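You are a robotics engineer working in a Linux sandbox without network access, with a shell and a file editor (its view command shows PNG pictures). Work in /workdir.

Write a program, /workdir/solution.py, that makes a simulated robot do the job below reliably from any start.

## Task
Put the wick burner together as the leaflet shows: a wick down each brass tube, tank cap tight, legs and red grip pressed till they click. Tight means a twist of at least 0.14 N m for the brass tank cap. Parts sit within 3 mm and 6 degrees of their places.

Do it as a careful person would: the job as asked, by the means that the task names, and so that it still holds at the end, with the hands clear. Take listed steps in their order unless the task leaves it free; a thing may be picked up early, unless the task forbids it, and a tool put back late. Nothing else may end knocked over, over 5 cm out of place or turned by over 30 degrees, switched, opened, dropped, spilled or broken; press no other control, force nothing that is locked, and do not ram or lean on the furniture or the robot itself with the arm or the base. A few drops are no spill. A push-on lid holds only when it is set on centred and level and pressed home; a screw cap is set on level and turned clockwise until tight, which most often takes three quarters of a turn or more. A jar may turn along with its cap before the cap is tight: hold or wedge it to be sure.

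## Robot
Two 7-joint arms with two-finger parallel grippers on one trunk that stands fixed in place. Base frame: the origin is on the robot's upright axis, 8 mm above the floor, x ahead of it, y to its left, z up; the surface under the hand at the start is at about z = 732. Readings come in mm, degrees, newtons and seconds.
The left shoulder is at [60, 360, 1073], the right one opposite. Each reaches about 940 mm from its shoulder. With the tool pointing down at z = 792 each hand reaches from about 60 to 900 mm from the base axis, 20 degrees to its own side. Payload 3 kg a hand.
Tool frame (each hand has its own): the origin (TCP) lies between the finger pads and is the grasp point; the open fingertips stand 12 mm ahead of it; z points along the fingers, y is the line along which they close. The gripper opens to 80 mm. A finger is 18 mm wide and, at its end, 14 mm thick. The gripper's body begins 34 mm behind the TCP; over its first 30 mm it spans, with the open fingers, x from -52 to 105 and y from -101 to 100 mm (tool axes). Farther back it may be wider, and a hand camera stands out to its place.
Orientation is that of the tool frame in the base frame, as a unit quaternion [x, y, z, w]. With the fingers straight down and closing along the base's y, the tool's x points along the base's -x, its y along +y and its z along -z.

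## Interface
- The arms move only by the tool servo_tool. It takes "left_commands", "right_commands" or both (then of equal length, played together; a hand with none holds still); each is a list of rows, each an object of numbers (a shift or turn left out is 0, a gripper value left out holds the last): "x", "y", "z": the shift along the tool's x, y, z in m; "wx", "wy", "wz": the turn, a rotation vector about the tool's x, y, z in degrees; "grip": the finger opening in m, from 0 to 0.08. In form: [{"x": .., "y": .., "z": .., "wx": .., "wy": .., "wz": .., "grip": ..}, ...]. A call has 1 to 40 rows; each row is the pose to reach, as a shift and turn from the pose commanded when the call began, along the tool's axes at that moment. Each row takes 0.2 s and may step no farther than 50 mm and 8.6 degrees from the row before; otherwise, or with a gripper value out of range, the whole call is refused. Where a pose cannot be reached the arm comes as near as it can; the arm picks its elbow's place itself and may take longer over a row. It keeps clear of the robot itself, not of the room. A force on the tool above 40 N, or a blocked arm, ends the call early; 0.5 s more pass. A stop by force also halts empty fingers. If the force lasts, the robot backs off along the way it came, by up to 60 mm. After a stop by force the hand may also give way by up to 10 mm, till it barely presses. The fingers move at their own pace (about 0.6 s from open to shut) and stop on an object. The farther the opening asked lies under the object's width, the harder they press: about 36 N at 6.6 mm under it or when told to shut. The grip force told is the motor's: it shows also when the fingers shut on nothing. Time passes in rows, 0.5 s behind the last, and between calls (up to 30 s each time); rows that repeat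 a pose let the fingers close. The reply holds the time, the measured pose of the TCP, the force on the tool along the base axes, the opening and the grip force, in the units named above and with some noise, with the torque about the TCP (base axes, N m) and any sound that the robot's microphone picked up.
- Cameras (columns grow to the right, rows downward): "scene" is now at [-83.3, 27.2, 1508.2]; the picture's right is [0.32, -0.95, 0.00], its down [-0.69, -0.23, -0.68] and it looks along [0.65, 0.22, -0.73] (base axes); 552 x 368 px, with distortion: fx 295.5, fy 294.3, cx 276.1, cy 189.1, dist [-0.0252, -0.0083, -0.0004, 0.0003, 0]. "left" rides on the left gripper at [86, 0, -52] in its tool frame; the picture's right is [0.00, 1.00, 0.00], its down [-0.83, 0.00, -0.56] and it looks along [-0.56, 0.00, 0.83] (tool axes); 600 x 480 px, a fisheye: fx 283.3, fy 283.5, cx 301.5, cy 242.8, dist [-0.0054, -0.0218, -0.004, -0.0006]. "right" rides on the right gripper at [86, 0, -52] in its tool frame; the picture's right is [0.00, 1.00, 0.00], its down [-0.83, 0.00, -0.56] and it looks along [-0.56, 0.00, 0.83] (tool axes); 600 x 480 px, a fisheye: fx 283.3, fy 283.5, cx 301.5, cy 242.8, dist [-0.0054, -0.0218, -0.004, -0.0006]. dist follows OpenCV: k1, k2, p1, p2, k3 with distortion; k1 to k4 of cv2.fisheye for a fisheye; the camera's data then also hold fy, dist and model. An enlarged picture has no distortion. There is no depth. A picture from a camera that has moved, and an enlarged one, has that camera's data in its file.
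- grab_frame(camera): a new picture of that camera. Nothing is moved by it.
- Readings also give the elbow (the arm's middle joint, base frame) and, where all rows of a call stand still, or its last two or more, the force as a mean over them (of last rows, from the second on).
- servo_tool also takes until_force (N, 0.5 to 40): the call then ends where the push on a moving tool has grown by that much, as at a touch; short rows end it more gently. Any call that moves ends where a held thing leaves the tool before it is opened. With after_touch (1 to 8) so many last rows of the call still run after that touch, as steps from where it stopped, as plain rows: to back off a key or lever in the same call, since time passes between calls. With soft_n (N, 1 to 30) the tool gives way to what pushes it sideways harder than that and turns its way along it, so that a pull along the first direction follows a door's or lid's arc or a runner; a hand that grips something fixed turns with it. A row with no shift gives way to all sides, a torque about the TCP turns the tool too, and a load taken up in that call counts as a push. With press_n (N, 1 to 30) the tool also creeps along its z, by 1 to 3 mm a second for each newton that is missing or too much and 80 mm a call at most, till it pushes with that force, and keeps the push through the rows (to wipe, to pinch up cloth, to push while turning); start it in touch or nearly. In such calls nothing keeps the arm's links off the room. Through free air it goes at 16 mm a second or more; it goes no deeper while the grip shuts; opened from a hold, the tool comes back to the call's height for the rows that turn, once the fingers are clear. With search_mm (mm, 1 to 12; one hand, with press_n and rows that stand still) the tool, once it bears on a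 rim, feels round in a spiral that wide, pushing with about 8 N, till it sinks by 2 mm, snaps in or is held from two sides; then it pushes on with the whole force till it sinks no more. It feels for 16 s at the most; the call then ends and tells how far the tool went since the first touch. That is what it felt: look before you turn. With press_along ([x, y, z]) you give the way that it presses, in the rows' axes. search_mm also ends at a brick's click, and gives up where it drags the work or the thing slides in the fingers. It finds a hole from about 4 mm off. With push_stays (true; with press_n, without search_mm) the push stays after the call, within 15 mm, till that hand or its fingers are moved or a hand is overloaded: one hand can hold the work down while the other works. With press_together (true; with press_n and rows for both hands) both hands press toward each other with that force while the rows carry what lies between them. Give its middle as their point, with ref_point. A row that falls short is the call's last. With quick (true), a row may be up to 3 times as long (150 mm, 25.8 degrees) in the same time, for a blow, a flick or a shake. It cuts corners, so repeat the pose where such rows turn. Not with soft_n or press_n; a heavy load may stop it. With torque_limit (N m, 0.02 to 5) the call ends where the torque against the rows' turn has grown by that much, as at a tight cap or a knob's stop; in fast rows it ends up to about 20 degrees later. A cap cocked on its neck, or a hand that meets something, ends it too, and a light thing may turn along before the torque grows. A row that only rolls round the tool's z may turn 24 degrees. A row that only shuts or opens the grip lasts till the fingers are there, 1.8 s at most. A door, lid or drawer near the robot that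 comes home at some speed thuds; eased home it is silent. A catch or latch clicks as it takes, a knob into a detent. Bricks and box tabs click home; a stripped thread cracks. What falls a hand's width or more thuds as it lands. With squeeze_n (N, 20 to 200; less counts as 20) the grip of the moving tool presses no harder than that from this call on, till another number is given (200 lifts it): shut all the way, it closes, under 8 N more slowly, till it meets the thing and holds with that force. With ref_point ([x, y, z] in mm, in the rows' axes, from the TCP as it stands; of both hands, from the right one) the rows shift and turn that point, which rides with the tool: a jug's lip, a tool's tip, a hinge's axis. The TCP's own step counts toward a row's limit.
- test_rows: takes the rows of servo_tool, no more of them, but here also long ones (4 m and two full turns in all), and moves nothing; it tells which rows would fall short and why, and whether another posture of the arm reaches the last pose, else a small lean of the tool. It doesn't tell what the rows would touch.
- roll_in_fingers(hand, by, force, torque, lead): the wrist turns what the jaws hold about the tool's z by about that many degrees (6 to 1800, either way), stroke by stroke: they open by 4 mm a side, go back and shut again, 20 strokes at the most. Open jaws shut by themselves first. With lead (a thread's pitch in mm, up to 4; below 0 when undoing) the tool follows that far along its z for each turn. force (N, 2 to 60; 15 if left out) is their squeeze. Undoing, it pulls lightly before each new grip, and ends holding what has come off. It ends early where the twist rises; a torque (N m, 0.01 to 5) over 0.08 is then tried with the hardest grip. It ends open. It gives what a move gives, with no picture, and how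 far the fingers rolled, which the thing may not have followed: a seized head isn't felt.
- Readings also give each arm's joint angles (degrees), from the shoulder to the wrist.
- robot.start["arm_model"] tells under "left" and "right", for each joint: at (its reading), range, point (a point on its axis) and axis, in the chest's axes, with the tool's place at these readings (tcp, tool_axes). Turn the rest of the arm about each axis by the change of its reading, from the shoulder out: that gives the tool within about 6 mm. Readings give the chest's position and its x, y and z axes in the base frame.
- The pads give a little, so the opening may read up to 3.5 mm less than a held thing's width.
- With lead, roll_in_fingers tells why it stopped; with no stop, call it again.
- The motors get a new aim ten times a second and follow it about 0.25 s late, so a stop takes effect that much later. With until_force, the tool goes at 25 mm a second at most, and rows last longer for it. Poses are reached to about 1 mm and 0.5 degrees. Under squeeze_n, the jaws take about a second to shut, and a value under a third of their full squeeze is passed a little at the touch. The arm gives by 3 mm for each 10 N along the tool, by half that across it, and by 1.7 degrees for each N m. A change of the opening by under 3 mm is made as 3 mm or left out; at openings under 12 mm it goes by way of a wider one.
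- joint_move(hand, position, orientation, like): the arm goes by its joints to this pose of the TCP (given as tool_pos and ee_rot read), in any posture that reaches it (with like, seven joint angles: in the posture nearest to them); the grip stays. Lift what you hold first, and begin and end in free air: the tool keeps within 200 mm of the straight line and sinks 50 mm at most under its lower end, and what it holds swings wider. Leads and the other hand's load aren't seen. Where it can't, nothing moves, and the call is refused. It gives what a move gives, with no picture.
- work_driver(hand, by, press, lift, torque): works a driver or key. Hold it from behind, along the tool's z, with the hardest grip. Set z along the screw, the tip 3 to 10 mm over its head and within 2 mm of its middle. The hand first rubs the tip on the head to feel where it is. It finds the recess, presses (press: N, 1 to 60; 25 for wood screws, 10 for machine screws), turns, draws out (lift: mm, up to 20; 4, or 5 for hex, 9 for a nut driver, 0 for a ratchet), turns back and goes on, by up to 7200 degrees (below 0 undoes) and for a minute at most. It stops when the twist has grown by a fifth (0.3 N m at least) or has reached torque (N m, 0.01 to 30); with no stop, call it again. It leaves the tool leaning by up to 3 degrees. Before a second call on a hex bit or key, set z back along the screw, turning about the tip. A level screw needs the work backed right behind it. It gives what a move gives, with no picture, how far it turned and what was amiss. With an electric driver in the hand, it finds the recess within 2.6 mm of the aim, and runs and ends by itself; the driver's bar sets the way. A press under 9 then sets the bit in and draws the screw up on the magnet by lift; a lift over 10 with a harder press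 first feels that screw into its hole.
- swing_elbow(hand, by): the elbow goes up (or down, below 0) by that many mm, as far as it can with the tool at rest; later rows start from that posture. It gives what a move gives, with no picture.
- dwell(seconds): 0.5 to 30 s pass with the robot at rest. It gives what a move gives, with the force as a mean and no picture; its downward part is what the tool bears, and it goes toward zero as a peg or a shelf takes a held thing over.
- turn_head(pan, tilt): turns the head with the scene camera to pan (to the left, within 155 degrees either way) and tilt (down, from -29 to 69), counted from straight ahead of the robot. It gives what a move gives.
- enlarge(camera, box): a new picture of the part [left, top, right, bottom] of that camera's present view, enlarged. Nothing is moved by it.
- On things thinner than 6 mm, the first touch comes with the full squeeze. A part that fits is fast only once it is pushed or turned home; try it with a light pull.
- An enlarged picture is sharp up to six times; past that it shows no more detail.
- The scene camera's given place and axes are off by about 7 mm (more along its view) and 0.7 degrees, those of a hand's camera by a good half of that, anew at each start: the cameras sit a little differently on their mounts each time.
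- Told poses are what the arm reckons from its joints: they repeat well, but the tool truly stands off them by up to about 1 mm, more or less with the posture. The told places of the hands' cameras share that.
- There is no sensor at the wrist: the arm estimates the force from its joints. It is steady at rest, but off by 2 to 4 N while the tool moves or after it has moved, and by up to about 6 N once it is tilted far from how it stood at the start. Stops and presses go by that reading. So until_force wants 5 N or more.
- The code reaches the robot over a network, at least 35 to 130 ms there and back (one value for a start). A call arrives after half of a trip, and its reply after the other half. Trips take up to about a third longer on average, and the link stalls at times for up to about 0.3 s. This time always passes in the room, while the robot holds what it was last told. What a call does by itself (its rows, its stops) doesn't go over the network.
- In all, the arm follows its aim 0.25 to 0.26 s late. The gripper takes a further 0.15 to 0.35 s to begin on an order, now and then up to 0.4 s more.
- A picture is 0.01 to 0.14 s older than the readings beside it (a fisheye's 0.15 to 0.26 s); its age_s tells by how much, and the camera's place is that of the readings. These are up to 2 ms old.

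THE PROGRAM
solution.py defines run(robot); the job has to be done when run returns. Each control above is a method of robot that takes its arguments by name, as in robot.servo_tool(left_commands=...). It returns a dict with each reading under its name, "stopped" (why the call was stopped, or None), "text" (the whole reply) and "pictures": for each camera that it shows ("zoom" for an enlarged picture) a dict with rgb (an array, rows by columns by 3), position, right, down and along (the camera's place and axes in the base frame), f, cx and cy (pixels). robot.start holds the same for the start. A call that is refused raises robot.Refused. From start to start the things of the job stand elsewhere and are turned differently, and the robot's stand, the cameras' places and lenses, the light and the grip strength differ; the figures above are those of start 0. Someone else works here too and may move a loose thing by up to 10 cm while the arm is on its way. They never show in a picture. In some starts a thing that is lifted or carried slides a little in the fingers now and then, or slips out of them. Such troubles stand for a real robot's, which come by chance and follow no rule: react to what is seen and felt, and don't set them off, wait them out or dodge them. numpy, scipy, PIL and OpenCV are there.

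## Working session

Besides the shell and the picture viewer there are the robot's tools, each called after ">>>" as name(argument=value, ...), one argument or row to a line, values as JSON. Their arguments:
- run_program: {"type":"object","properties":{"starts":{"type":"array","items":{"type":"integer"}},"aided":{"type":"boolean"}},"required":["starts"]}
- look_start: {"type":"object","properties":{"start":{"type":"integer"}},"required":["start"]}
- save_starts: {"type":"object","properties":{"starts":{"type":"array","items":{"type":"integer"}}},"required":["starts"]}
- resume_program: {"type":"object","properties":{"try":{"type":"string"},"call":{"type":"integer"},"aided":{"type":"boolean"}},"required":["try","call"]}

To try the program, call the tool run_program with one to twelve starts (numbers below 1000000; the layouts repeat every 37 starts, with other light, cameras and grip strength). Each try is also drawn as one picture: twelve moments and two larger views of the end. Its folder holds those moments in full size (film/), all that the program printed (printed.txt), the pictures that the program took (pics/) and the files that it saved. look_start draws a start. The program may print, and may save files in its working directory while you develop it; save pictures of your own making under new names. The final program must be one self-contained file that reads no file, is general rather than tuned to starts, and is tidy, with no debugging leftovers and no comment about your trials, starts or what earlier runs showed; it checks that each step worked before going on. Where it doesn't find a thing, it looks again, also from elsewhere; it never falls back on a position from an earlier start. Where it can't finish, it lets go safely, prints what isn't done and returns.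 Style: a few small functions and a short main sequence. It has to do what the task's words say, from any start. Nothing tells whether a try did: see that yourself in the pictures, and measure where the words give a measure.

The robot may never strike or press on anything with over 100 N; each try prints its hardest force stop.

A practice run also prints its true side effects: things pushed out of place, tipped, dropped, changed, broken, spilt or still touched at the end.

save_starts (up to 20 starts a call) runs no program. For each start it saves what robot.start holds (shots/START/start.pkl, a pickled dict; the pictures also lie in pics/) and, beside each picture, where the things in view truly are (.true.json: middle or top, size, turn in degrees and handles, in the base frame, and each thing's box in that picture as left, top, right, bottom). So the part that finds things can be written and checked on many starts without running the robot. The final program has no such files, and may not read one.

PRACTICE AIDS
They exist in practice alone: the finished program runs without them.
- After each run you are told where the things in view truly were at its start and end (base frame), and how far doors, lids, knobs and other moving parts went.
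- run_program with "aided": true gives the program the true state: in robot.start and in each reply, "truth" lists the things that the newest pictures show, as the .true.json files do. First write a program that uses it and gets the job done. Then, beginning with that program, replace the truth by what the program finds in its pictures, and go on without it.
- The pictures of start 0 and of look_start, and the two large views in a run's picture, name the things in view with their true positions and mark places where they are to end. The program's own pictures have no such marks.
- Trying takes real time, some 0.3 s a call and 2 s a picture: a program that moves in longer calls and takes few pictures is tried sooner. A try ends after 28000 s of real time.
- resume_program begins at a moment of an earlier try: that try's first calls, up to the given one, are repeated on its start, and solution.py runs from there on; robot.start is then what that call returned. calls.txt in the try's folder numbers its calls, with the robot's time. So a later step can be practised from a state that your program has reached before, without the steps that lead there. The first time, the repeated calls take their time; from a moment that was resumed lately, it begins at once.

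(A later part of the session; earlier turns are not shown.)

View /workdir/v/a.png

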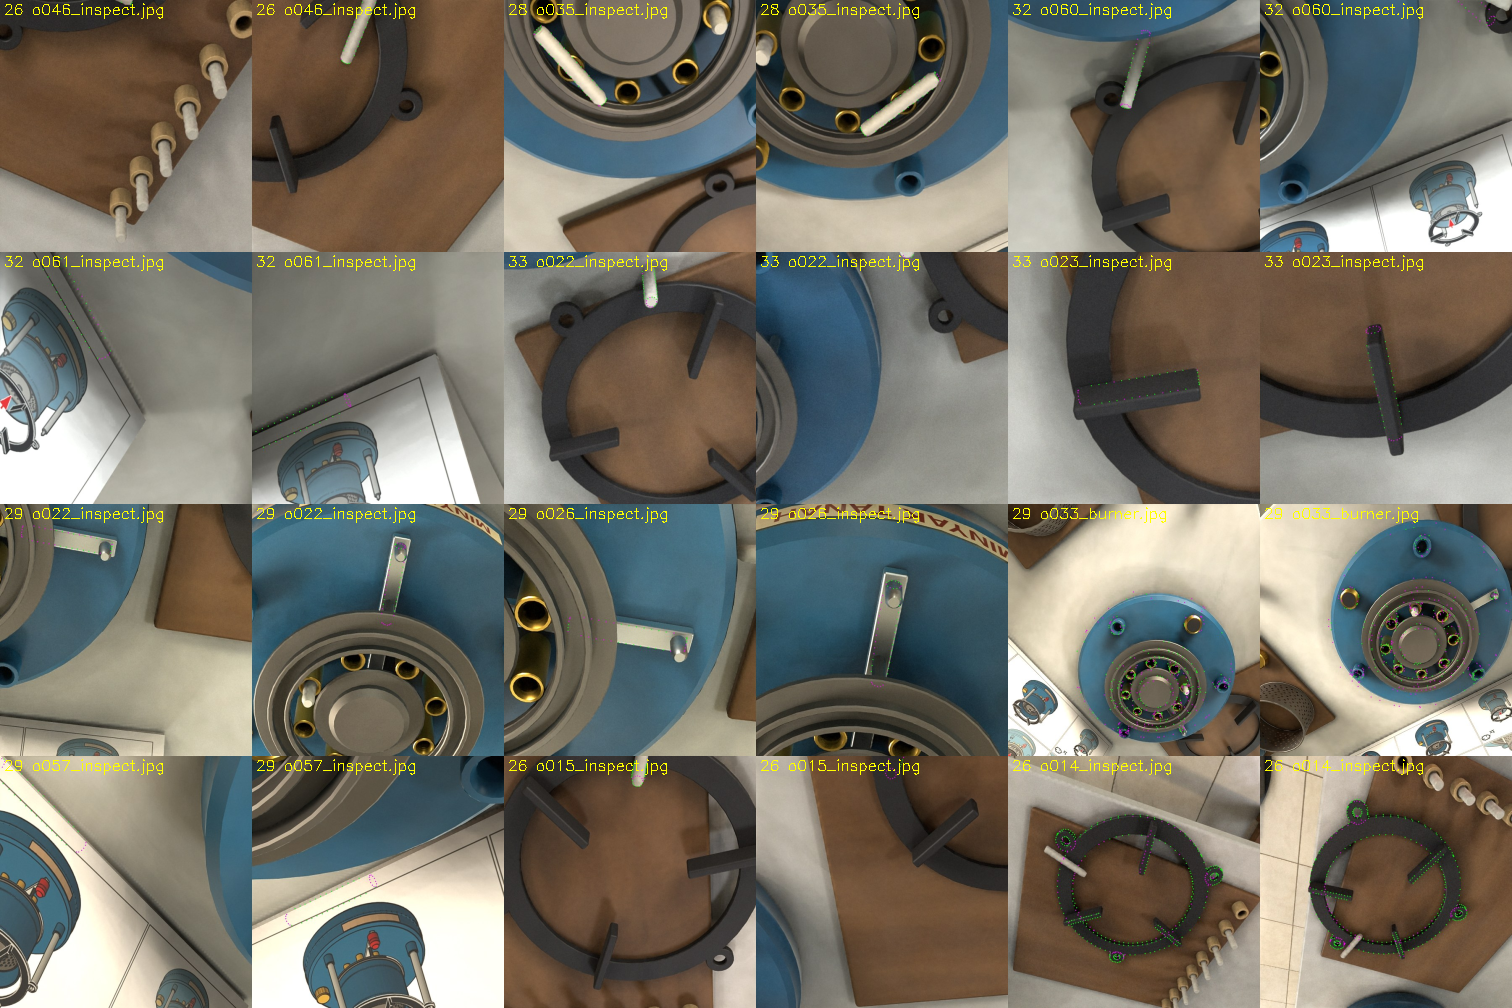

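```bash
cd /workdir && wc -l src/* && cat src/a_base.py src/b_vision.py
```

```text
   97 src/a_base.py
  298 src/b_vision.py
  150 src/c_arm.py
   46 src/collect.py
  209 src/d_plan.py
  214 src/e_bench.py
  250 src/f_job.py
   55 src/z_dev.py
 1319 total
"""Assembles the wick burner with two arms, guided by the hand cameras.

Lengths are in mm and angles in degrees; a pose is a 4 x 4 matrix.
"""
import itertools
from collections import namedtuple
from contextlib import suppress
from dataclasses import dataclass
from operator import itemgetter

import cv2
import numpy as np
from numpy.linalg import inv, norm
from scipy.sparse.csgraph import dijkstra
from scipy.spatial.transform import Rotation

UP = np.array([0.0, 0.0, 1.0])
CAMERA = np.array([86.0, 0.0, -52.0])
first = itemgetter(0)


class Failed(Exception):
    """A step did not work out."""


class OutOfReach(Failed):
    """An arm could not follow."""


class Lost(Exception):
    """A thing is nowhere to be seen."""


# ---------------------------------------------------------------- geometry

def pose(position=(0, 0, 0), turn=(0, 0, 0)):
    result = np.eye(4)
    result[:3, :3] = cv2.Rodrigues(np.radians(turn, dtype=float))[0]
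    result[:3, 3] = position
    return result


def spin(angle):
    return pose(turn=(0, 0, angle))


def raised(frame, height):
    return pose(height * UP) @ frame


def turn_of(frame):
    return Rotation.from_matrix(frame[:3, :3]).as_rotvec(degrees=True)


def apply(frame, points):
    return np.asarray(points) @ frame[:3, :3].T + frame[:3, 3]


def polar(radius, angle, height=0.0):
    angle = np.radians(angle)
    return np.stack(np.broadcast_arrays(radius * np.cos(angle), radius * np.sin(angle), height), -1)


def bearing(vector):
    return np.degrees(np.arctan2(vector[1], vector[0]))


def unit(vectors):
    return vectors / (norm(vectors, axis=-1, keepdims=True) + 1e-9)


def lean(frame):
    return np.degrees(np.arccos(np.clip(frame[2, 2], -1, 1)))


def swung(frame, axis, position):
    """The frame at a new position, with its z swung onto the axis the shortest way."""
    normal = np.cross(frame[:3, 2], axis)
    angle = np.degrees(np.arctan2(norm(normal), frame[:3, 2] @ axis))
    return pose(position, angle * unit(normal)) @ pose(turn=turn_of(frame))


def between(start, end, share):
    change = inv(start) @ end
    return start @ pose(share * change[:3, 3], share * turn_of(change))


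def hand_pose(position, heading, tilt):
    """Fingers down, the camera facing along the heading; a tilt above 0 lifts the camera."""
    return pose(position, (0, 0, heading)) @ pose(turn=(0, 180 + tilt, 0))


def camera_pose(picture):
    axes = np.transpose([picture["right"], picture["down"], picture["along"]])
    return pose(picture["position"], turn_of(axes))


# ------------------------------------------------------------------ shapes

class Shape:
    """Turned profiles [(radius, height), ...] about upright axes, and straight edges."""

    def __init__(self, *profiles, lines=()):
        self.profiles, self.lines = profiles, lines
        self.bands = np.array([[*at[:2], *a, *b] for at, profile in profiles
                               for a, b in zip(profile, profile[1:])]).reshape(-1, 6)
        edges = [circle_edge(at, *corner) for at, profile in profiles for corner in sharp_corners(profile) if corner[0]]
        self.edges = np.vstack(edges + [line_edge(*ends) for ends in lines])
        self.radius = norm(self.edges[:, :2], axis=1).max()
        self.height = self.edges[:, 2].max()
        self.middle, self.size = UP * self.height / 2, np.hypot(self.radius, self.height / 2)
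        self.round = not lines and not self.bands[:, :2].any()

    def joined(self, other, position=0 * UP):
        moved = [(position[:2] + at[:2], np.add(profile, [0, position[2]])) for at, profile in other.profiles]
        return Shape(*self.profiles, *moved)

    def skin(self, count):
        """Points spread evenly over the surface."""
        x, y, r0, z0, r1, z1 = self.bands.T
        area = np.cumsum((r0 + r1) * np.hypot(r1 - r0, z1 - z0))
        share, band = np.modf(np.interp((np.arange(count) + 0.5) / count, np.r_[0, area] / area[-1], range(len(area) + 1)))
        x, y, r0, z0, r1, z1 = self.bands[band.astype(int)].T
        points = polar(r0 + share * (r1 - r0), 137.508 * np.arange(count), z0 + share * (z1 - z0)) + np.c_[x, y, 0 * x]
        return np.vstack([points, *[np.linspace(*ends, count // 100) for ends in self.lines]])

    def flanks(self, eye):
        """The lines along which the sight from the eye grazes the outer walls."""
        for x, y, r0, z0, r1, z1 in self.bands[self.bands[:, 5] - self.bands[:, 3] > 3]:
            sight = eye - [x, y, 0]
            cosine = (r0 + (r1 - r0) * (eye[2] - z0) / (z1 - z0)) / norm(sight[:2])
            for side in (-1, 1) if abs(cosine) < 0.8 else ():
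                angle = bearing(sight) + side * np.degrees(np.arccos(cosine))
                yield line_edge(polar(r0, angle, z0) + [x, y, 0], polar(r1, angle, z1) + [x, y, 0])

    def hides(self, frame, points, eye):
        points = apply(inv(frame), points)[:, None, None]
        ray = unit(apply(inv(frame), eye) - points) + 1e-9
        r0, z0, r1, z1 = self.bands.T[2:, :, None]
        offset = points[..., :2] - self.bands[:, None, :2]
        nearest = -(offset * ray[..., :2]).sum(-1) / (ray[..., :2] ** 2).sum(-1)
        runs = np.concatenate(np.broadcast_arrays(-1e9, 0.6, nearest, 1e9), -1)
        share = np.clip((points[..., 2] + runs * ray[..., 2] - z0) / (z1 - z0 + 1e-6), 0, 1)
        runs = (z0 + share * (z1 - z0) - points[..., 2]) / ray[..., 2]
        outside = (norm(offset + runs[..., None] * ray[..., :2], axis=-1) - r0 - share * (r1 - r0)) * (runs > 0.5)
        return ((outside.max(-1) > 0.05) & (outside.min(-1) < -0.05)).any(-1)

    def outline(self, frame, eye):
        """Points and directions of the edges that show from the eye."""
        edges = np.vstack([self.edges, *self.flanks(apply(inv(frame), eye))])
        points = apply(frame, edges[:, :3])
        shown = ~self.hides(frame, points, eye)
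        return points[shown], edges[shown, 3:] @ frame[:3, :3].T


def sharp_corners(profile):
    runs = unit(np.diff(profile, axis=0))
    return np.array(profile)[np.r_[True, (runs[1:] * runs[:-1]).sum(1) < 0.9, True]]


def circle_edge(at, radius, height):
    angles = np.linspace(0, 360, int(8 * np.sqrt(radius)), endpoint=False)
    return np.hstack([polar(radius, angles, height) + [*at[:2], 0], polar(1, angles + 90)])


def line_edge(start, end):
    points = np.linspace(start, end, int(2 * np.sqrt(norm(np.subtract(end, start)))) + 2)[1:-1]
    return np.hstack([points, np.tile(unit(np.subtract(end, start)), (len(points), 1))])


def tube(inner, outer, height):
    return AXIS, [(inner, 0), (outer, 0), (outer, height), (inner, height), (inner, 0.1)]


def sleeve(inner, wall):
    bead = wall + 1.15
    return Shape((AXIS, [(inner, 0.8), (bead, 0.8), (wall, 3.3), (wall, 60.1), (bead, 62.6), (inner, 62.6), (inner, 0.9)]))


def pad_edges(opening):
    """The edges of the finger pads that face the hand's camera."""
    edges = [[(8.8, 9.45, -5), (8.8, 9.45, 6)], [(8.8, 14.3, -5), (8.8, 14.3, 6)], [(6, 0, 11.56), (6, 9, 11.56)],
             [(8.8, 0, -5.75), (8.8, 8, -5.75)], [(-8.8, 0, -5.75), (-8.8, 8, -5.75)], [(-8.8, 0, -5.75), (-8.8, 0, 0.7)],
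             [(-8.8, 0, -5.75), (-2.3, 0, -5.75)], [(8.8, 0, -5.75), (2.3, 0, -5.75)]]
    return Shape(lines=[(np.array(ends) + [0, opening / 2, 0]) * [1, side, 1] for ends in edges for side in (-1, 1)])


def hand_boxes(opening):
    """Corners (low, high) of boxes round the fingers, the body, the wrist and, last two, the camera."""
    fingers = [[(-6, 0, 7), (6, 14, 11)], [(-8.5, 0, -6), (8.5, 14.5, 7)], [(-10, 5, -11), (10, 17, -6)],
               [(-10, 5, -17), (10, 21, -11)], [(-11, 9, -35), (11, 27, -17)]]
    fingers = np.array(fingers) + [0, opening / 2, 0]
    body = [[(-23, -103, -115), (23, 103, -34)], [(-53, -17, -84), (-23, 17, -36)], [(-46, -46, -260), (46, 46, -105)],
            [(20, -14, -100), (75, 14, -65)], [(72, -14, -86), (106, 14, -44)]]
    return np.sort(np.vstack([fingers, fingers * [1, -1, 1], body]), axis=1)


def box_points(boxes, spacing):
    points = []
    for low, high in boxes:
        lattice = np.array(list(itertools.product(*[np.linspace(a, b, int((b - a) / spacing) + 2) for a, b in zip(low, high)])))
        points.append(lattice[((lattice == low) | (lattice == high)).any(1)])
    return np.vstack(points)


AXIS = (0, 0)
TUBES = polar(43, 22.5 + 45 * np.arange(8), 48)
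SOCKETS = polar(101, np.array([90, 210, 330]), 49)
NECK, LEVER_PIN = polar(101, 30, 48), polar(101, 270, 54)
TANK = Shape(
    (AXIS, [(122, 0), (122, 42), (117.5, 47), (0, 47)]),
    (AXIS, [(35.5, 78.5), (34.2, 80), (25.5, 80), (25.5, 84), (22, 88), (0, 88)]),
    (AXIS, [(73.2, 79.2), (63.8, 80), (63.8, 85), (61, 85), (61, 80), (53.1, 80), (53.1, 85), (50.2, 85), (50.2, 76)]),
    (NECK, [(11.5, 47), (11.5, 60), (8.5, 60), (0, 60)]),
    (LEVER_PIN, [(3.5, 53.5), (3.5, 63.5), (2.2, 65.5), (0, 65.5)]),
    *[(at, [(7, 47), (7, 80), (5.7, 80), (4.2, 77.5)]) for at in TUBES],
    *[(at, [(9.3, 47), (9.3, 65.5), (6.6, 65.5), (5.2, 62.5)]) for at in SOCKETS])
TANK_RIM = Shape((AXIS, [(122, 0), (122, 42), (117.5, 47), (90, 47)]))
WICK = Shape((AXIS, [(0, 0), (2.9, 0), (3.75, 2.5), (3.75, 47.5), (2.9, 50), (0, 50)]))
WICK_HOLDER = Shape((AXIS, [(8, 0), (8, 18), (5.2, 18), (4, 16)]))
LEG = Shape((AXIS, [(0, 0), (3.5, 0), (4.7, 3), (4.7, 19), (7, 19), (7, 126), (5.6, 127.5), (3.1, 127.5), (3.1, 135),
                    (1.2, 139.5), (0, 139.5)]))
LEG_HOLDER = Shape((AXIS, [(10.5, -8), (10.5, 20), (7, 20)]))
GRIP = Shape((AXIS, [(0, 12), (4, 0), (10, 0), (10, 12), (10.3, 12.1), (10.3, 19), (7, 24), (0, 24)]))
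CAP = Shape((AXIS, [(0, 0), (15.5, 0), (15.6, 14.5), (14, 16), (0, 16)]))
SPREADER = Shape((AXIS, [(0, 0), (22, 0), (25.5, 8), (31, 8), (31, 9.5), (6.6, 11.5), (8, 25), (6, 27), (0, 27)]))
SMALL_SLEEVE, LARGE_SLEEVE = sleeve(26.7, 28.4), sleeve(54.5, 56.2)
JACKET = Shape(tube(65.5, 68.5, 88))
PAN_RING = Shape(
    tube(76, 93.6, 6), *[(polar(101, angle), tube(4.7, 10.5, 6)[1]) for angle in (90, 210, 330)],
    lines=[apply(spin(angle), [(40, y, 24), (90, y, 24)]) for angle in (30, 150, 270) for y in (-2.5, 2.5)])


# ------------------------------------------------------------------ vision

DIRECTIONS = 12


def edge_distances(rgb):
    """For each edge direction, every pixel's distance from the nearest edge running that way."""
    image = cv2.GaussianBlur(np.sqrt(rgb.astype(np.float32) + 6), (0, 0), 1.1)
    slope = 200 * (cv2.Sobel(image, -1, 1, 0) + 1j * cv2.Sobel(image, -1, 0, 1))
    slope = np.sqrt((slope ** 2).sum(2))
    grain = np.median(abs(slope))
    edges = cv2.Canny(slope.real.astype(np.int16), slope.imag.astype(np.int16), 2.5 * grain, 4 * grain, L2gradient=True) > 0
    across = np.angle(slope) * DIRECTIONS / np.pi
    masks = [edges & (abs((across - k) % DIRECTIONS - DIRECTIONS / 2) < 1.3) for k in range(DIRECTIONS)]
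    return np.stack([cv2.distanceTransform(np.uint8(~mask), cv2.DIST_L2, 3) for mask in masks])


class View:
    """A picture without distortion, its camera's pose, and the hand that shows in it."""

    def __init__(self, picture, camera, tool=None, opening=80):
        self.rgb, self.f, self.eye = picture["rgb"], picture["f"], camera[:3, 3]
        self.matrix = np.array([[self.f, 0, picture["cx"]], [0, self.f, picture["cy"]], [0, 0, 1]]) @ inv(camera)[:3]
        self.size = np.array(self.rgb.shape[1::-1])
        self.tool, self.opening = tool, opening
        self.distances, self.white = edge_distances(self.rgb), np.percentile(self.rgb, 85, axis=(0, 1)) + 3

    def align(self, shape, frame):
        """Shifts the camera so that the shape shows just where the frame says."""
        self.matrix = self.matrix @ fit([self], shape, frame, [1.5, 1.5, 0.5, 0, 0, 0.3]) @ inv(frame)

    def project(self, points):
        image = apply(self.matrix, points)
        return image[..., :2] / np.maximum(image[..., 2:], 1)

    def pixels(self, points):
        pixels = np.clip(self.project(points) + 0.5, 0, self.size - 1).astype(np.int32)
        return pixels[..., 1], pixels[..., 0]

    def coloured(self, colour):
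        """Pixels whose red / green, blue / green and brightness, relative to the table's, lie in a range."""
        image = cv2.blur(self.rgb.astype(np.float32), (3, 3)) + 3
        red, green, blue = np.moveaxis(image / self.white, 2, 0)
        tint = np.dstack([red / green, blue / green, green])
        return ((tint > colour[0]) & (tint < colour[1])).all(2)

    def shows(self, points, others):
        pixels = self.project(points)
        shown = ((pixels > 2) & (pixels < self.size - 3)).all(1)
        if self.tool is not None:
            eye = apply(inv(self.tool), self.eye)
            runs = (hand_boxes(self.opening)[:-2, None] - eye) / (apply(inv(self.tool), points) - eye + 1e-9)[:, None]
            enter, leave = runs.min(2).max(-1), runs.max(2).min(-1)
            shown &= ~((enter < leave) & (enter > 0) & (enter < 1)).any(0)
        for shape, frame in others:
            shown[shown] = ~shape.hides(frame, points[shown], self.eye)
        return shown


class Outline:
    """The edges of a shape as they should show in some views."""

    def __init__(self, views, shape, frame, others=(), count=240):
        self.parts, self.total, self.shown, self.extent = [], 0, 0, 0
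        for view in views:
            points, along = shape.outline(frame, view.eye)
            shown = np.flatnonzero(view.shows(points, others))
            self.total += np.clip(len(shown), min(len(points) / 2, count), count)
            shown = np.random.default_rng(0).permutation(shown)[:count]
            self.shown += len(shown)
            points, along = points[shown], along[shown]
            angles = bearing((view.project(points + 0.1 * along) - view.project(points)).T)
            directions = np.rint(angles * DIRECTIONS / 180).astype(int) % DIRECTIONS
            self.parts.append((view, points, directions, view.f / apply(view.matrix, points)[:, 2]))
            breadth = np.hypot(shape.radius, norm(np.cross(frame[:3, 2], unit(frame[:3, 3] - view.eye))) * shape.height / 2)
            self.extent += breadth / shape.size / len(views)

    def support(self, slack=0.2, move=lambda points: points):
        """The share of the (moved) points that lie on an edge of their own direction."""
        total = 0
        for view, points, directions, scale in self.parts:
            distance = np.minimum(view.distances[(directions, *view.pixels(move(points)))], 1e3)
            total += (1 / (1 + (distance / (1 + slack * scale)) ** 2)).sum(-1)
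        return total / self.total

    def evidence(self, *how):
        """The support beyond that of chance, which counts for less when the shape is seen end on."""
        return (self.support(*how) - 0.25) * np.sqrt(self.extent)


def agreement(views, shape, frame, others=()):
    return Outline(views, shape, frame, others).support()


def belies(view, shape, frame, others, least):
    """Whether a good part of the shape should show in the view, but too little of that does."""
    outline = Outline([view], shape, frame, others)
    return outline.shown >= 25 and outline.support(0.6) * outline.total < least * outline.shown


def fit(views, shape, frame, spread, others=(), about=None):
    """The pose near the frame that agrees best with the pictures; spread is the doubt along x, y, z and about them."""
    random, spread = np.random.default_rng(0), np.array(spread, float)
    about = pose(apply(frame, shape.middle)) if about is None else about
    mean, scatter = np.zeros(6), np.eye(6)
    for step in range(14):
        pivot = about @ pose(*np.split(mean * spread, 2))
        found = pivot @ inv(about) @ frame
        if step % 3 == 0:
            outline, origin, centre = Outline(views, shape, found, others), mean, pivot[:3, 3]
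        trials = mean + random.standard_normal((1200 if step < 2 else 250, 6)) @ scatter.T
        shift, turn = np.split(((trials - origin) * spread).reshape(-1, 2, 3) @ about[:3, :3].T, 2, axis=1)
        merit = outline.support(max(0.15, 0.25 * spread[:3].max() * 0.7 ** step),
                                lambda points: points + shift + np.cross(np.radians(turn), points - centre))
        best = trials[np.argsort(0.003 * (trials ** 2).sum(1) - merit)[:24]]
        mean = best[:1 + step].mean(0)
        scatter = np.linalg.cholesky((best - mean).T @ (best - mean) / 20 + 0.03 * scatter @ scatter.T)
    return swung(frame, found[:3, 2], found[:3, 3]) if shape.round else found


def best_fit(views, shape, frames, spread, others=()):
    """(agreement, pose) of the best among the fits from several first guesses."""
    found = [fit(views, shape, frame, spread, others) for frame in frames]
    return max([(agreement(views, shape, frame, others), frame) for frame in found], key=first, default=(0, None))


def refit(views, shape, frame, narrow, wide, others, about=None):
    """The fit within the narrow spread, unless the one within the wide spread is clearly better."""
    near, far = (fit(views, shape, frame, spread, others, about) for spread in (narrow, wide))
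    near_score, far_score = (Outline(views, shape, found, others).support(0.6) for found in (near, far))
    return far if far_score > max(0.55, near_score + 0.08) else near


def candidates(views, shape, colour, rests, centre, reach, count):
    """Poses within reach of the centre where the shape may be, best first."""
    masks = [view.coloured(colour) for view in views]
    skin = shape.skin(20)
    step = np.clip(shape.radius / 8, 2, 4)
    tile = np.mgrid[-40:40:step, -40:40:step, 0:1].reshape(3, -1).T
    tiles = [offset for offset in np.mgrid[-640:641:80, -640:641:80, 0:1].reshape(3, -1).T if norm(offset) < reach + 30]
    found = []
    for offset in tiles:
        for rest in rests:
            frame = pose(offset + [*centre[:2], 0]) @ rest
            tinted = np.mean([mask[view.pixels(apply(frame, skin) + tile[:, None])] for view, mask in zip(views, masks)], (0, 2))
            shifts = tile[tinted > 0.4]
            if len(shifts):
                merit = Outline(views, shape, frame, count=80).evidence(step / 4, lambda points: points + shifts[:, None])
                merit += 0.4 * np.minimum(tinted[tinted > 0.4], 0.8)
                found += [(merit[k], pose(shifts[k]) @ frame) for k in np.argsort(-merit)[:3 * count]]
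            elif tinted.max() < 0.15:
                break
    chosen = []
    for _, frame in sorted(found, key=first, reverse=True):
        ends = [0 * UP, shape.height * UP]
        if len(chosen) == count:
            break
        if all(abs(apply(frame, ends) - apply(other, ends)).max() > 8 for other in chosen):
            chosen.append(frame)
    return chosen
```

```bash
cd /workdir && cat src/c_arm.py src/d_plan.py
```

```text
# -------------------------------------------------------------------- arms

UPPER_ARM, FOREARM, FOREARM_CRANK = 326.5, 392.5, np.radians(12)
PLAIN_POSTURE = np.array([-27, -30, 0, 148, 0, 62, -27])


class Arm:
    """One arm with its hand camera. Rows count from the commanded pose, so that is tracked as the aim."""

    def __init__(self, robot, name):
        self.robot, self.name = robot, name
        self.side = 1 if name == "left" else -1
        self.chest, self.model = pose(robot.start["chest position"]), robot.start["arm_model"][name]
        self.shoulder = apply(self.chest, self.model["point"][0])
        self.home = self.posed(PLAIN_POSTURE)
        self.sounds, self.free_moves, self.refused, self.white = "", 3, [], np.ones(3)
        self.part = self.hold = self.width = None
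        self.read(robot.start)
        self.aim = self.tool
        self.lens = robot.start["pictures"][name]
        self.mount = self.told_mount = inv(self.tool) @ camera_pose(self.lens)

    def read(self, reply):
        turn = Rotation.from_quat(reply[self.name + "_ee_rot"]).as_rotvec(degrees=True)
        self.tool = pose(reply[self.name + "_tool_pos"], turn)
        self.opening, self.squeeze = reply[self.name + "_opening"], reply[self.name + "_gripper_force"]
        self.joints = np.array(reply[self.name + "_joint angles"])
        self.twisted = abs(self.joints[2]) > 30 or abs(self.joints[4]) > 140
        self.sounds += str(reply.get("heard") or "")
        return reply.get("stopped")

    def posed(self, joints):
        """The tool's pose at these joint angles."""
        frame = self.chest
        for angle, point, axis in zip(joints - self.model["at"], np.array(self.model["point"]), np.array(self.model["axis"])):
            frame = frame @ pose(point, angle * axis) @ pose(-point)
        return frame @ pose(self.model["tcp"], turn_of(np.transpose(self.model["tool_axes"])))

    def row(self, target, share=1):
        change = inv(self.aim) @ target
        values = share * np.r_[change[:3, 3] / 1000, turn_of(change)]
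        return dict(zip(("x", "y", "z", "wx", "wy", "wz"), values.tolist()))

    def move(self, target, step=45, grip=None, wait=1, **options):
        """Goes straight to the target; returns why it stopped early, if it did."""
        change = inv(self.aim) @ target
        count = min(40 - wait, int(max(norm(change[:3, 3]) / step, norm(turn_of(change)) / 8)) + 1)
        rows = [self.row(target, min(1, (k + 1) / count)) for k in range(count + wait)]
        if grip is not None:
            rows[0]["grip"] = min(grip, 80) / 1000
        reply = self.robot.servo_tool(**{self.name + "_commands": rows}, **options)
        stopped = self.read(reply)
        error = inv(target) @ self.tool
        astray = norm(error[:3, 3]) > 3 or norm(turn_of(error)) > 3
        self.free_moves = 0 if stopped or astray or "press_n" in options else self.free_moves + 1
        trust = 1 / np.clip(self.free_moves, 1, 4)
        self.aim = target @ pose(trust * error[:3, 3], trust * turn_of(error))
        if astray and "out of reach" in reply["text"]:
            raise OutOfReach(f"the {self.name} arm falls short")
        return stopped

    def go(self, target, **options):
        stopped = self.move(target, **options)
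        if stopped:
            raise Failed(stopped)

    def shut(self):
        """Closes the fingers gently, and then as hard as they can."""
        for squeeze in (20, 200):
            self.move(self.aim, grip=0, wait=3, squeeze_n=squeeze)

    def take_posture(self, joints, halvings=2):
        """Goes to these joint angles, in shorter stages if there is no way in one."""
        tool = self.posed(joints)
        tool[2, 3] = max(tool[2, 3], self.home[2, 3])
        try:
            self.read(self.robot.joint_move(hand=self.name, position=tool[:3, 3].tolist(), like=joints.tolist(),
                                            orientation=Rotation.from_matrix(tool[:3, :3]).as_quat().tolist()))
            self.aim, self.free_moves = self.tool, 0
        except self.robot.Refused:
            for stage in ((self.joints + joints) / 2, joints) if halvings else ():
                self.take_posture(stage, halvings - 1)

    def press(self, force, **options):
        self.move(self.aim, wait=14, press_n=force, press_along=(-self.aim[2, :3]).tolist(), **options)

    def strain(self, tools):
        """For tool poses, with the elbow up: the reach to spare, the last joint's angle, and how far the wrist is from flipping."""
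        axes, fingers = tools[..., :3, :3], tools[..., :3, 2]
        flange = tools[..., :3, 3] - 207 * fingers - self.shoulder
        forearm = unit(flange * [1, 1, 0]) - UP / 2
        for _ in range(2):
            wrist = flange - 88 * unit(np.cross(fingers, np.cross(forearm, fingers)))
            reach, heading = norm(wrist, axis=-1), bearing(wrist.T)
            slope = np.arccos(np.clip((FOREARM ** 2 + reach ** 2 - UPPER_ARM ** 2) / (2 * FOREARM * reach), -1, 1))
            slope += FOREARM_CRANK - np.arcsin(wrist[..., 2] / reach)
            forearm = polar(1, heading, -np.tan(np.minimum(slope, 1.1)))
        swivel = (self.side * bearing(-np.einsum("...ji,...j->i...", axes, forearm)) + 225) % 360 - 225
        under, aside = polar(-np.sin(slope), heading, -np.cos(slope)), polar(0.8, heading + 90)
        return UPPER_ARM + FOREARM - reach, swivel, (fingers * under).sum(-1) + abs((fingers * aside).sum(-1))

    def way(self, start, target, clearance, load):
        """Poses leading up and across to above the target, with the hand and its load above the clearance."""
        headings = [self.side * self.strain(frame)[1] + bearing(frame[:3, 3] - self.shoulder) for frame in (start, target)]
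        way = [start, target]
        if abs(headings[1] - headings[0]) > 130 or min(map(lean, way)) < 142 and norm(turn_of(inv(start) @ target)) > 20:
            middle = ((start + target)[:3, 3] / 2 - self.shoulder)[:2]
            way.insert(1, hand_pose([*(self.shoulder[:2] + middle * min(1, 680 / norm(middle))), clearance + 100], np.mean(headings), 0))
        points = np.vstack([box_points(hand_boxes(80), 999), load])
        hang = max(-(points @ between(a, b, share)[2, :3]).min() for a, b in zip(way, way[1:]) for share in np.linspace(0, 1, 7))
        return [raised(frame, max(0, clearance + hang - frame[2, 3])) for frame in way]

    def can_follow(self, targets):
        reply = self.robot.test_rows(**{self.name + "_commands": [self.row(target) for target in targets]})
        return not reply.get(self.name + " hand would fall short")

    def zoom(self, point, radius):
        sight = apply(inv(self.tool @ self.mount), point)
        focal = self.lens["f"]
        centre = [self.lens["cx"], self.lens["cy"]] + focal * unit(sight[:2]) * np.arccos(unit(sight)[2])
        half = np.clip(focal * np.arctan(radius / norm(sight)), 48, 220)
        size = np.array(self.lens["rgb"].shape[1::-1])
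        centre = np.clip(centre, half, size - half)
        box = np.r_[centre - half, centre + half].astype(int).tolist()
        return self.robot.enlarge(camera=self.name, box=box)["pictures"]["zoom"]

    def look(self, point, radius):
        """A view of the place; one that shows too little of the table takes its white from earlier ones."""
        picture = self.zoom(point, radius)
        self.tool = camera_pose(picture) @ inv(self.told_mount)
        view = View(picture, self.tool @ self.mount, self.tool, self.opening)
        self.white = max(self.white, view.white, key=min)
        if min(view.white / self.white) < 0.55:
            view.white = 0.8 * self.white
        return view

    def calibrate(self):
        """Finds how the camera really sits on the hand, from the edges of the finger pads."""
        pads = pad_edges(80)
        guesses = [raised(inv(self.told_mount), depth) for depth in (-10, -5, 0, 5, 10)]
        for heading in (0, 40, -40):
            self.go(self.home @ spin(heading), grip=80, wait=4)
            views = [View(self.zoom(apply(self.tool, [0, y, 3]), 24), np.eye(4)) for y in (-47, 47)]
            score, tool = best_fit(views, pads, guesses, [3, 3, 3, 0.3, 0.3, 0.3])
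            if score > 0.7:
                self.mount = inv(fit(views, pads, tool, [0.4] * 6))
                return
        raise Failed(f"the {self.name} camera does not show the fingers")


# ------------------------------------------------------------------- parts

ANY, RED, BRASS = ((0, 0, 0), (9, 9, 9)), ((1.8, 0.6, 0), (9, 1.3, 2)), ((1, 0, 0), (1.7, 0.63, 2))
BLUE, SOOTY = ((0, 1.12, 0), (0.85, 3, 2)), ((0.95, 0.8, 0), (1.24, 1.1, 0.55))
GREY, PALE = ((0.92, 0.88, 0), (1.12, 1.12, 0.62)), ((0.92, 0.7, 0.25), (1.25, 1.1, 2))
BROWN, BLUISH = ((1.18, 0.6, 0.15), (1.55, 0.87, 0.65)), ((0, 1.05, 0), (0.93, 3, 2))
BOARD, TANK_TOP, HEAD_TOP, GAP = 10, 47, 82, 9
BITES = np.array([(0, 0, 8), (4.5, 0, 8.6), (-4.5, 0, 8.6)])
Grasp = namedtuple("Grasp", "tool width weakness")


def across(width, *heights, radius=0):
    """Holds for fingers that close across a part's axis, or on what stands at that radius from it."""
    return [Grasp(pose((0, -radius, height), UP * heading), width, 0) for height in heights for heading in (0, 180)[:1 + bool(radius)]]


def lengthwise(shape):
    return [Grasp(pose(shape.middle, (roll, 0, 0)), shape.height, 0) for roll in (90, -90)]


@dataclass(eq=False)
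class Kind:
    name: str
    shape: Shape
    colour: tuple
    places: list      # of its foot, in the tank's axes
    entry: float      # how far above its place it begins to engage
    holds: list
    spare_holds: list
    drop: float = 0   # how far above its place it is let go
    fastening: str = ""
    holder: Shape = None
    reversible: bool = False

    def grasps(self, thorough):
        """Tool poses in the part's axes: the usual ones, or all."""
        holds, tilts = (self.holds + self.spare_holds, range(-180, 180, 5)) if thorough else (self.holds, range(-50, 91, 10))
        return [Grasp(hold.tool @ hand_pose(0 * UP, 0, tilt) @ pose(-bite), hold.width, 6 * (rank >= len(self.holds)) + abs(bite[0]))
                for rank, hold in enumerate(holds) for tilt in tilts for bite in BITES[:1 + 2 * thorough]]

    def symmetries(self, frame):
        """The turns that leave a part at this frame looking the same."""
        flip = pose(self.shape.height * UP, (180, 0, 0))
        ends = [np.eye(4), flip] if self.reversible and lean(frame) > 45 else [np.eye(4)]
        return np.array([end @ spin(turn) for end in ends for turn in range(0, 360, 10 if self.shape.round else 120)])


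LEAFLET = [
    Kind("wick", WICK, PALE, TUBES, 32, across(7, 36), across(7, 45) + lengthwise(WICK), drop=13, holder=WICK_HOLDER, reversible=True),
    Kind("tank cap", CAP, BRASS, [NECK], 12, across(31, 11), across(31, 14, 5), drop=6, fastening="thread"),
    Kind("red grip", GRIP, RED, [LEVER_PIN], 12, across(20, 14), across(20, 7, 18) + lengthwise(GRIP), fastening="click"),
    Kind("small sleeve", SMALL_SLEEVE, SOOTY, [80 * UP], 6, across(59, 48), across(3, 54, radius=28), reversible=True),
    Kind("flame spreader", SPREADER, GREY, [137 * UP], 6, across(15, 19), across(15, 24) + across(62, 9)),
    Kind("large sleeve", LARGE_SLEEVE, SOOTY, [80 * UP], 5, across(3, 53, radius=55.9), across(3, 57, radius=55.9), reversible=True),
    Kind("jacket", JACKET, BLUE, [80 * UP], 5, across(3, 76, radius=67), across(3, 80, radius=67), reversible=True),
    Kind("leg", LEG, PALE, SOCKETS, 19, across(14, 110), across(14, 122, 70), fastening="click", holder=LEG_HOLDER),
    Kind("pan ring", PAN_RING, GREY, [176.4 * UP], 11, across(50, 14, radius=65), [])]


@dataclass(eq=False)
class Thing:
    shape: Shape
    frame: np.ndarray
    kind: Kind = None
    sure: bool = True
    fast: bool = False

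    @property
    def middle(self):
        return apply(self.frame, self.shape.middle)


@dataclass(eq=False)
class Seat:
    """A place for a part: on the burner, in a holder or, with no entry, on a bare surface."""
    base: Thing
    offset: np.ndarray
    entry: float = 0
    drop: float = 0

    @property
    def frame(self):
        return self.base.frame @ self.offset


def resting(shape, tilt, direction, floor):
    frame = spin(direction) @ pose(turn=(0, tilt, 0)) @ pose(-shape.middle)
    return raised(frame, floor - apply(frame, shape.edges[:, :3])[:, 2].min())


# ---------------------------------------------------------------- planning

NEVER = 1000


class Relief:
    """A map of the heights on the table, widened by several margins."""
    MARGINS = (0, 2, 4, 10, 20)

    def __init__(self, floor, boards, things):
        skins = [apply(thing.frame, thing.shape.skin(int(8 * thing.shape.radius * (thing.shape.radius + thing.shape.height))))
                 for thing in things]
        points = np.vstack([boards, *skins])
        self.boards, self.heights = boards, np.full((600, 1100), floor, np.float32)
        np.maximum.at(self.heights, self.cells(points), points[:, 2].astype(np.float32))
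        discs = [cv2.getStructuringElement(cv2.MORPH_ELLIPSE, (margin + 1, margin + 1)) for margin in self.MARGINS]
        self.layers = np.dstack([cv2.dilate(self.heights, disc) + margin - 1.5 for disc, margin in zip(discs, self.MARGINS)])

    @staticmethod
    def cells(points):
        return np.clip(points[..., 0] / 2, 0, 599).astype(int), np.clip(points[..., 1] / 2 + 550, 0, 1099).astype(int)

    def cost(self, points, weights):
        """For each set of points: the sum of the weights of the margins that it enters."""
        return (self.layers[self.cells(points)] > points[..., 2:]).any(-2) @ weights

    def clearings(self, radius):
        """The most open points on the boards that have a bare surface of this radius round them."""
        uneven = cv2.morphologyEx(self.heights, cv2.MORPH_GRADIENT, cv2.getStructuringElement(cv2.MORPH_ELLIPSE, (int(radius),) * 2))
        points = self.boards[uneven[self.cells(self.boards)] < 2]
        crowding = cv2.GaussianBlur(uneven, (0, 0), 15)
        for _ in range(4):
            if len(points):
                point = points[crowding[self.cells(points)].argmin()]
                points = points[norm(points - point, axis=1) > 70]
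                yield np.r_[point[:2], self.heights[self.cells(point)]]


def room_costs(relief, kind, frame, tools, opening):
    """How cramped each tool pose is, and how badly its camera sees the part."""
    def carried(points, among):
        return points @ tools[among, :3, :3].transpose(0, 2, 1) + tools[among, None, :3, 3]

    eye, target = carried(CAMERA[None], slice(None)), apply(frame, min(kind.shape.height, 36) * UP)
    sight = target + np.linspace(0, 1, 30)[:, None] * (eye - target)
    sight = np.where(norm((sight - target)[..., :2], axis=-1, keepdims=True) > kind.shape.radius + 6, sight, eye)
    costs = relief.cost(sight, [5.0, 0, 1, 0, 0])
    fingers, body = np.split(hand_boxes(opening), [10])
    for boxes, spacing, weights in ((body, 99, [NEVER, 0, 0, 0, 0]), (fingers, 6, [NEVER, 8, 3, 0.5, 0]), (body, 13, [NEVER, 50, 30, 4, 1])):
        for batch in np.array_split(np.flatnonzero(costs < NEVER), len(tools) // 500 + 1):
            costs[batch] += relief.cost(carried(box_points(boxes, spacing), batch), weights)
    return costs


def arm_costs(arm, tools, height):
    """How awkward each tool pose is for the arm, also when lifted to the height."""
    lifted = tools.copy()
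    lifted[:, 2, 3] = height
    (spare, swivel, ease), (lifted_spare, _, lifted_ease) = arm.strain(tools), arm.strain(lifted)
    spare, ease = np.minimum(spare, lifted_spare + 5), np.minimum(ease, lifted_ease)
    costs = 80 / np.maximum(spare, 1) + (swivel / 70) ** 2 + 60 * np.maximum(0, 0.25 - ease)
    costs += 20 * (1 + tools[:, 2, 2]) + 200 * tools[:, 2, 1] ** 2
    barred = (spare < 6) | (swivel < -185) | (swivel > 95) | (ease < -0.25)
    for refused in arm.refused:
        barred |= (abs(tools - refused) < [0.2, 0.2, 0.2, 15]).all((1, 2))
    return costs + NEVER * barred


def grasp_costs(relief, arms, kind, grasps, frame, height):
    """For each arm and grasp on a part at the frame: the least cost, and the part's turn that gives it."""
    turns = kind.symmetries(frame)
    tools = frame @ turns @ np.array([grasp.tool for grasp in grasps])[:, None]
    widths = np.array([[grasp.width] for grasp in grasps])
    table = np.full((len(arms), *tools.shape[:2]), float(NEVER))
    upright = (abs(tools[..., 2, 1]) < 0.2) & (tools[..., 2, 2] < 0.01) & (tools[..., 2, 0] > -0.9)
    table[:, upright] = [arm_costs(arm, tools[upright], height) for arm in arms]
    for width in np.unique(widths):
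        usable = (table.min(0) < NEVER) & (widths == width)
        table[:, usable] += room_costs(relief, kind, frame, tools[usable], width + GAP)
    return table.min(2) + [grasp.weakness / 2 for grasp in grasps], turns[table.argmin(2)]


@dataclass
class Move:
    """One arm takes a part, turned by the first of its symmetries, to a seat, turned by the second."""
    arm: Arm
    part: Thing
    seat: Seat
    grasp: Grasp
    turns: list

    def tools(self):
        return [spot.frame @ turn @ self.grasp.tool for spot, turn in zip((self.part, self.seat), self.turns)]


def moves(relief, arms, grasps, parts, stops, seats, height, limit):
    """The first move of the easiest way to a seat, by way of stops if need be; planned anew while the arm declines it.

    With several parts to choose from, the hardest seat is filled first.
    """
    kind, spots = parts[0].kind, parts + stops + seats
    costs, turns, stale = {}, {}, spots
    for _ in range(30):
        for spot in stale:
            frame = spot.frame if spot in parts else raised(spot.frame, spot.drop)
            costs[spot], turns[spot] = grasp_costs(relief, arms, kind, grasps, frame, height)
        hops = np.array([[(costs[start] + costs[end]).min() + 10 for end in spots] for start in spots])
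        hops[:, :len(parts)] = hops[-len(seats):] = np.inf
        totals, following = dijkstra(hops.T, indices=[spots.index(seat) for seat in seats], return_predecessors=True)
        totals = totals[:, :len(parts)]
        goal = (totals.sum(1) * (totals.min(1) < NEVER)).argmax() if len(parts) > 1 else totals.argmin()
        if totals[goal].min() > limit:
            return
        stale = parts[totals[goal].argmin()], spots[following[goal, totals[goal].argmin()]]
        arm, grasp = np.unravel_index(sum(costs[spot] for spot in stale).argmin(), (len(arms), len(grasps)))
        log('plan', kind.name, 'cost %.0f' % totals[goal].min(), 'hop %.0f+%.0f' % tuple(costs[spot][arm, grasp] for spot in stale), arms[arm].name, 'w%.0f weak%.0f' % grasps[grasp][1:], 'tilts', [int(round(np.degrees(np.arcsin((spot.frame @ turns[spot][arm, grasp] @ grasps[grasp].tool)[2, 0].clip(-1, 1))))) for spot in stale], 'stop %s lean %.0f' % (stale[1].offset[:3, 3].round(), lean(stale[1].frame)) if stale[1] in stops else '')
        yield Move(arms[arm], *stale, grasps[grasp], [turns[spot][arm, grasp] for spot in stale])
```

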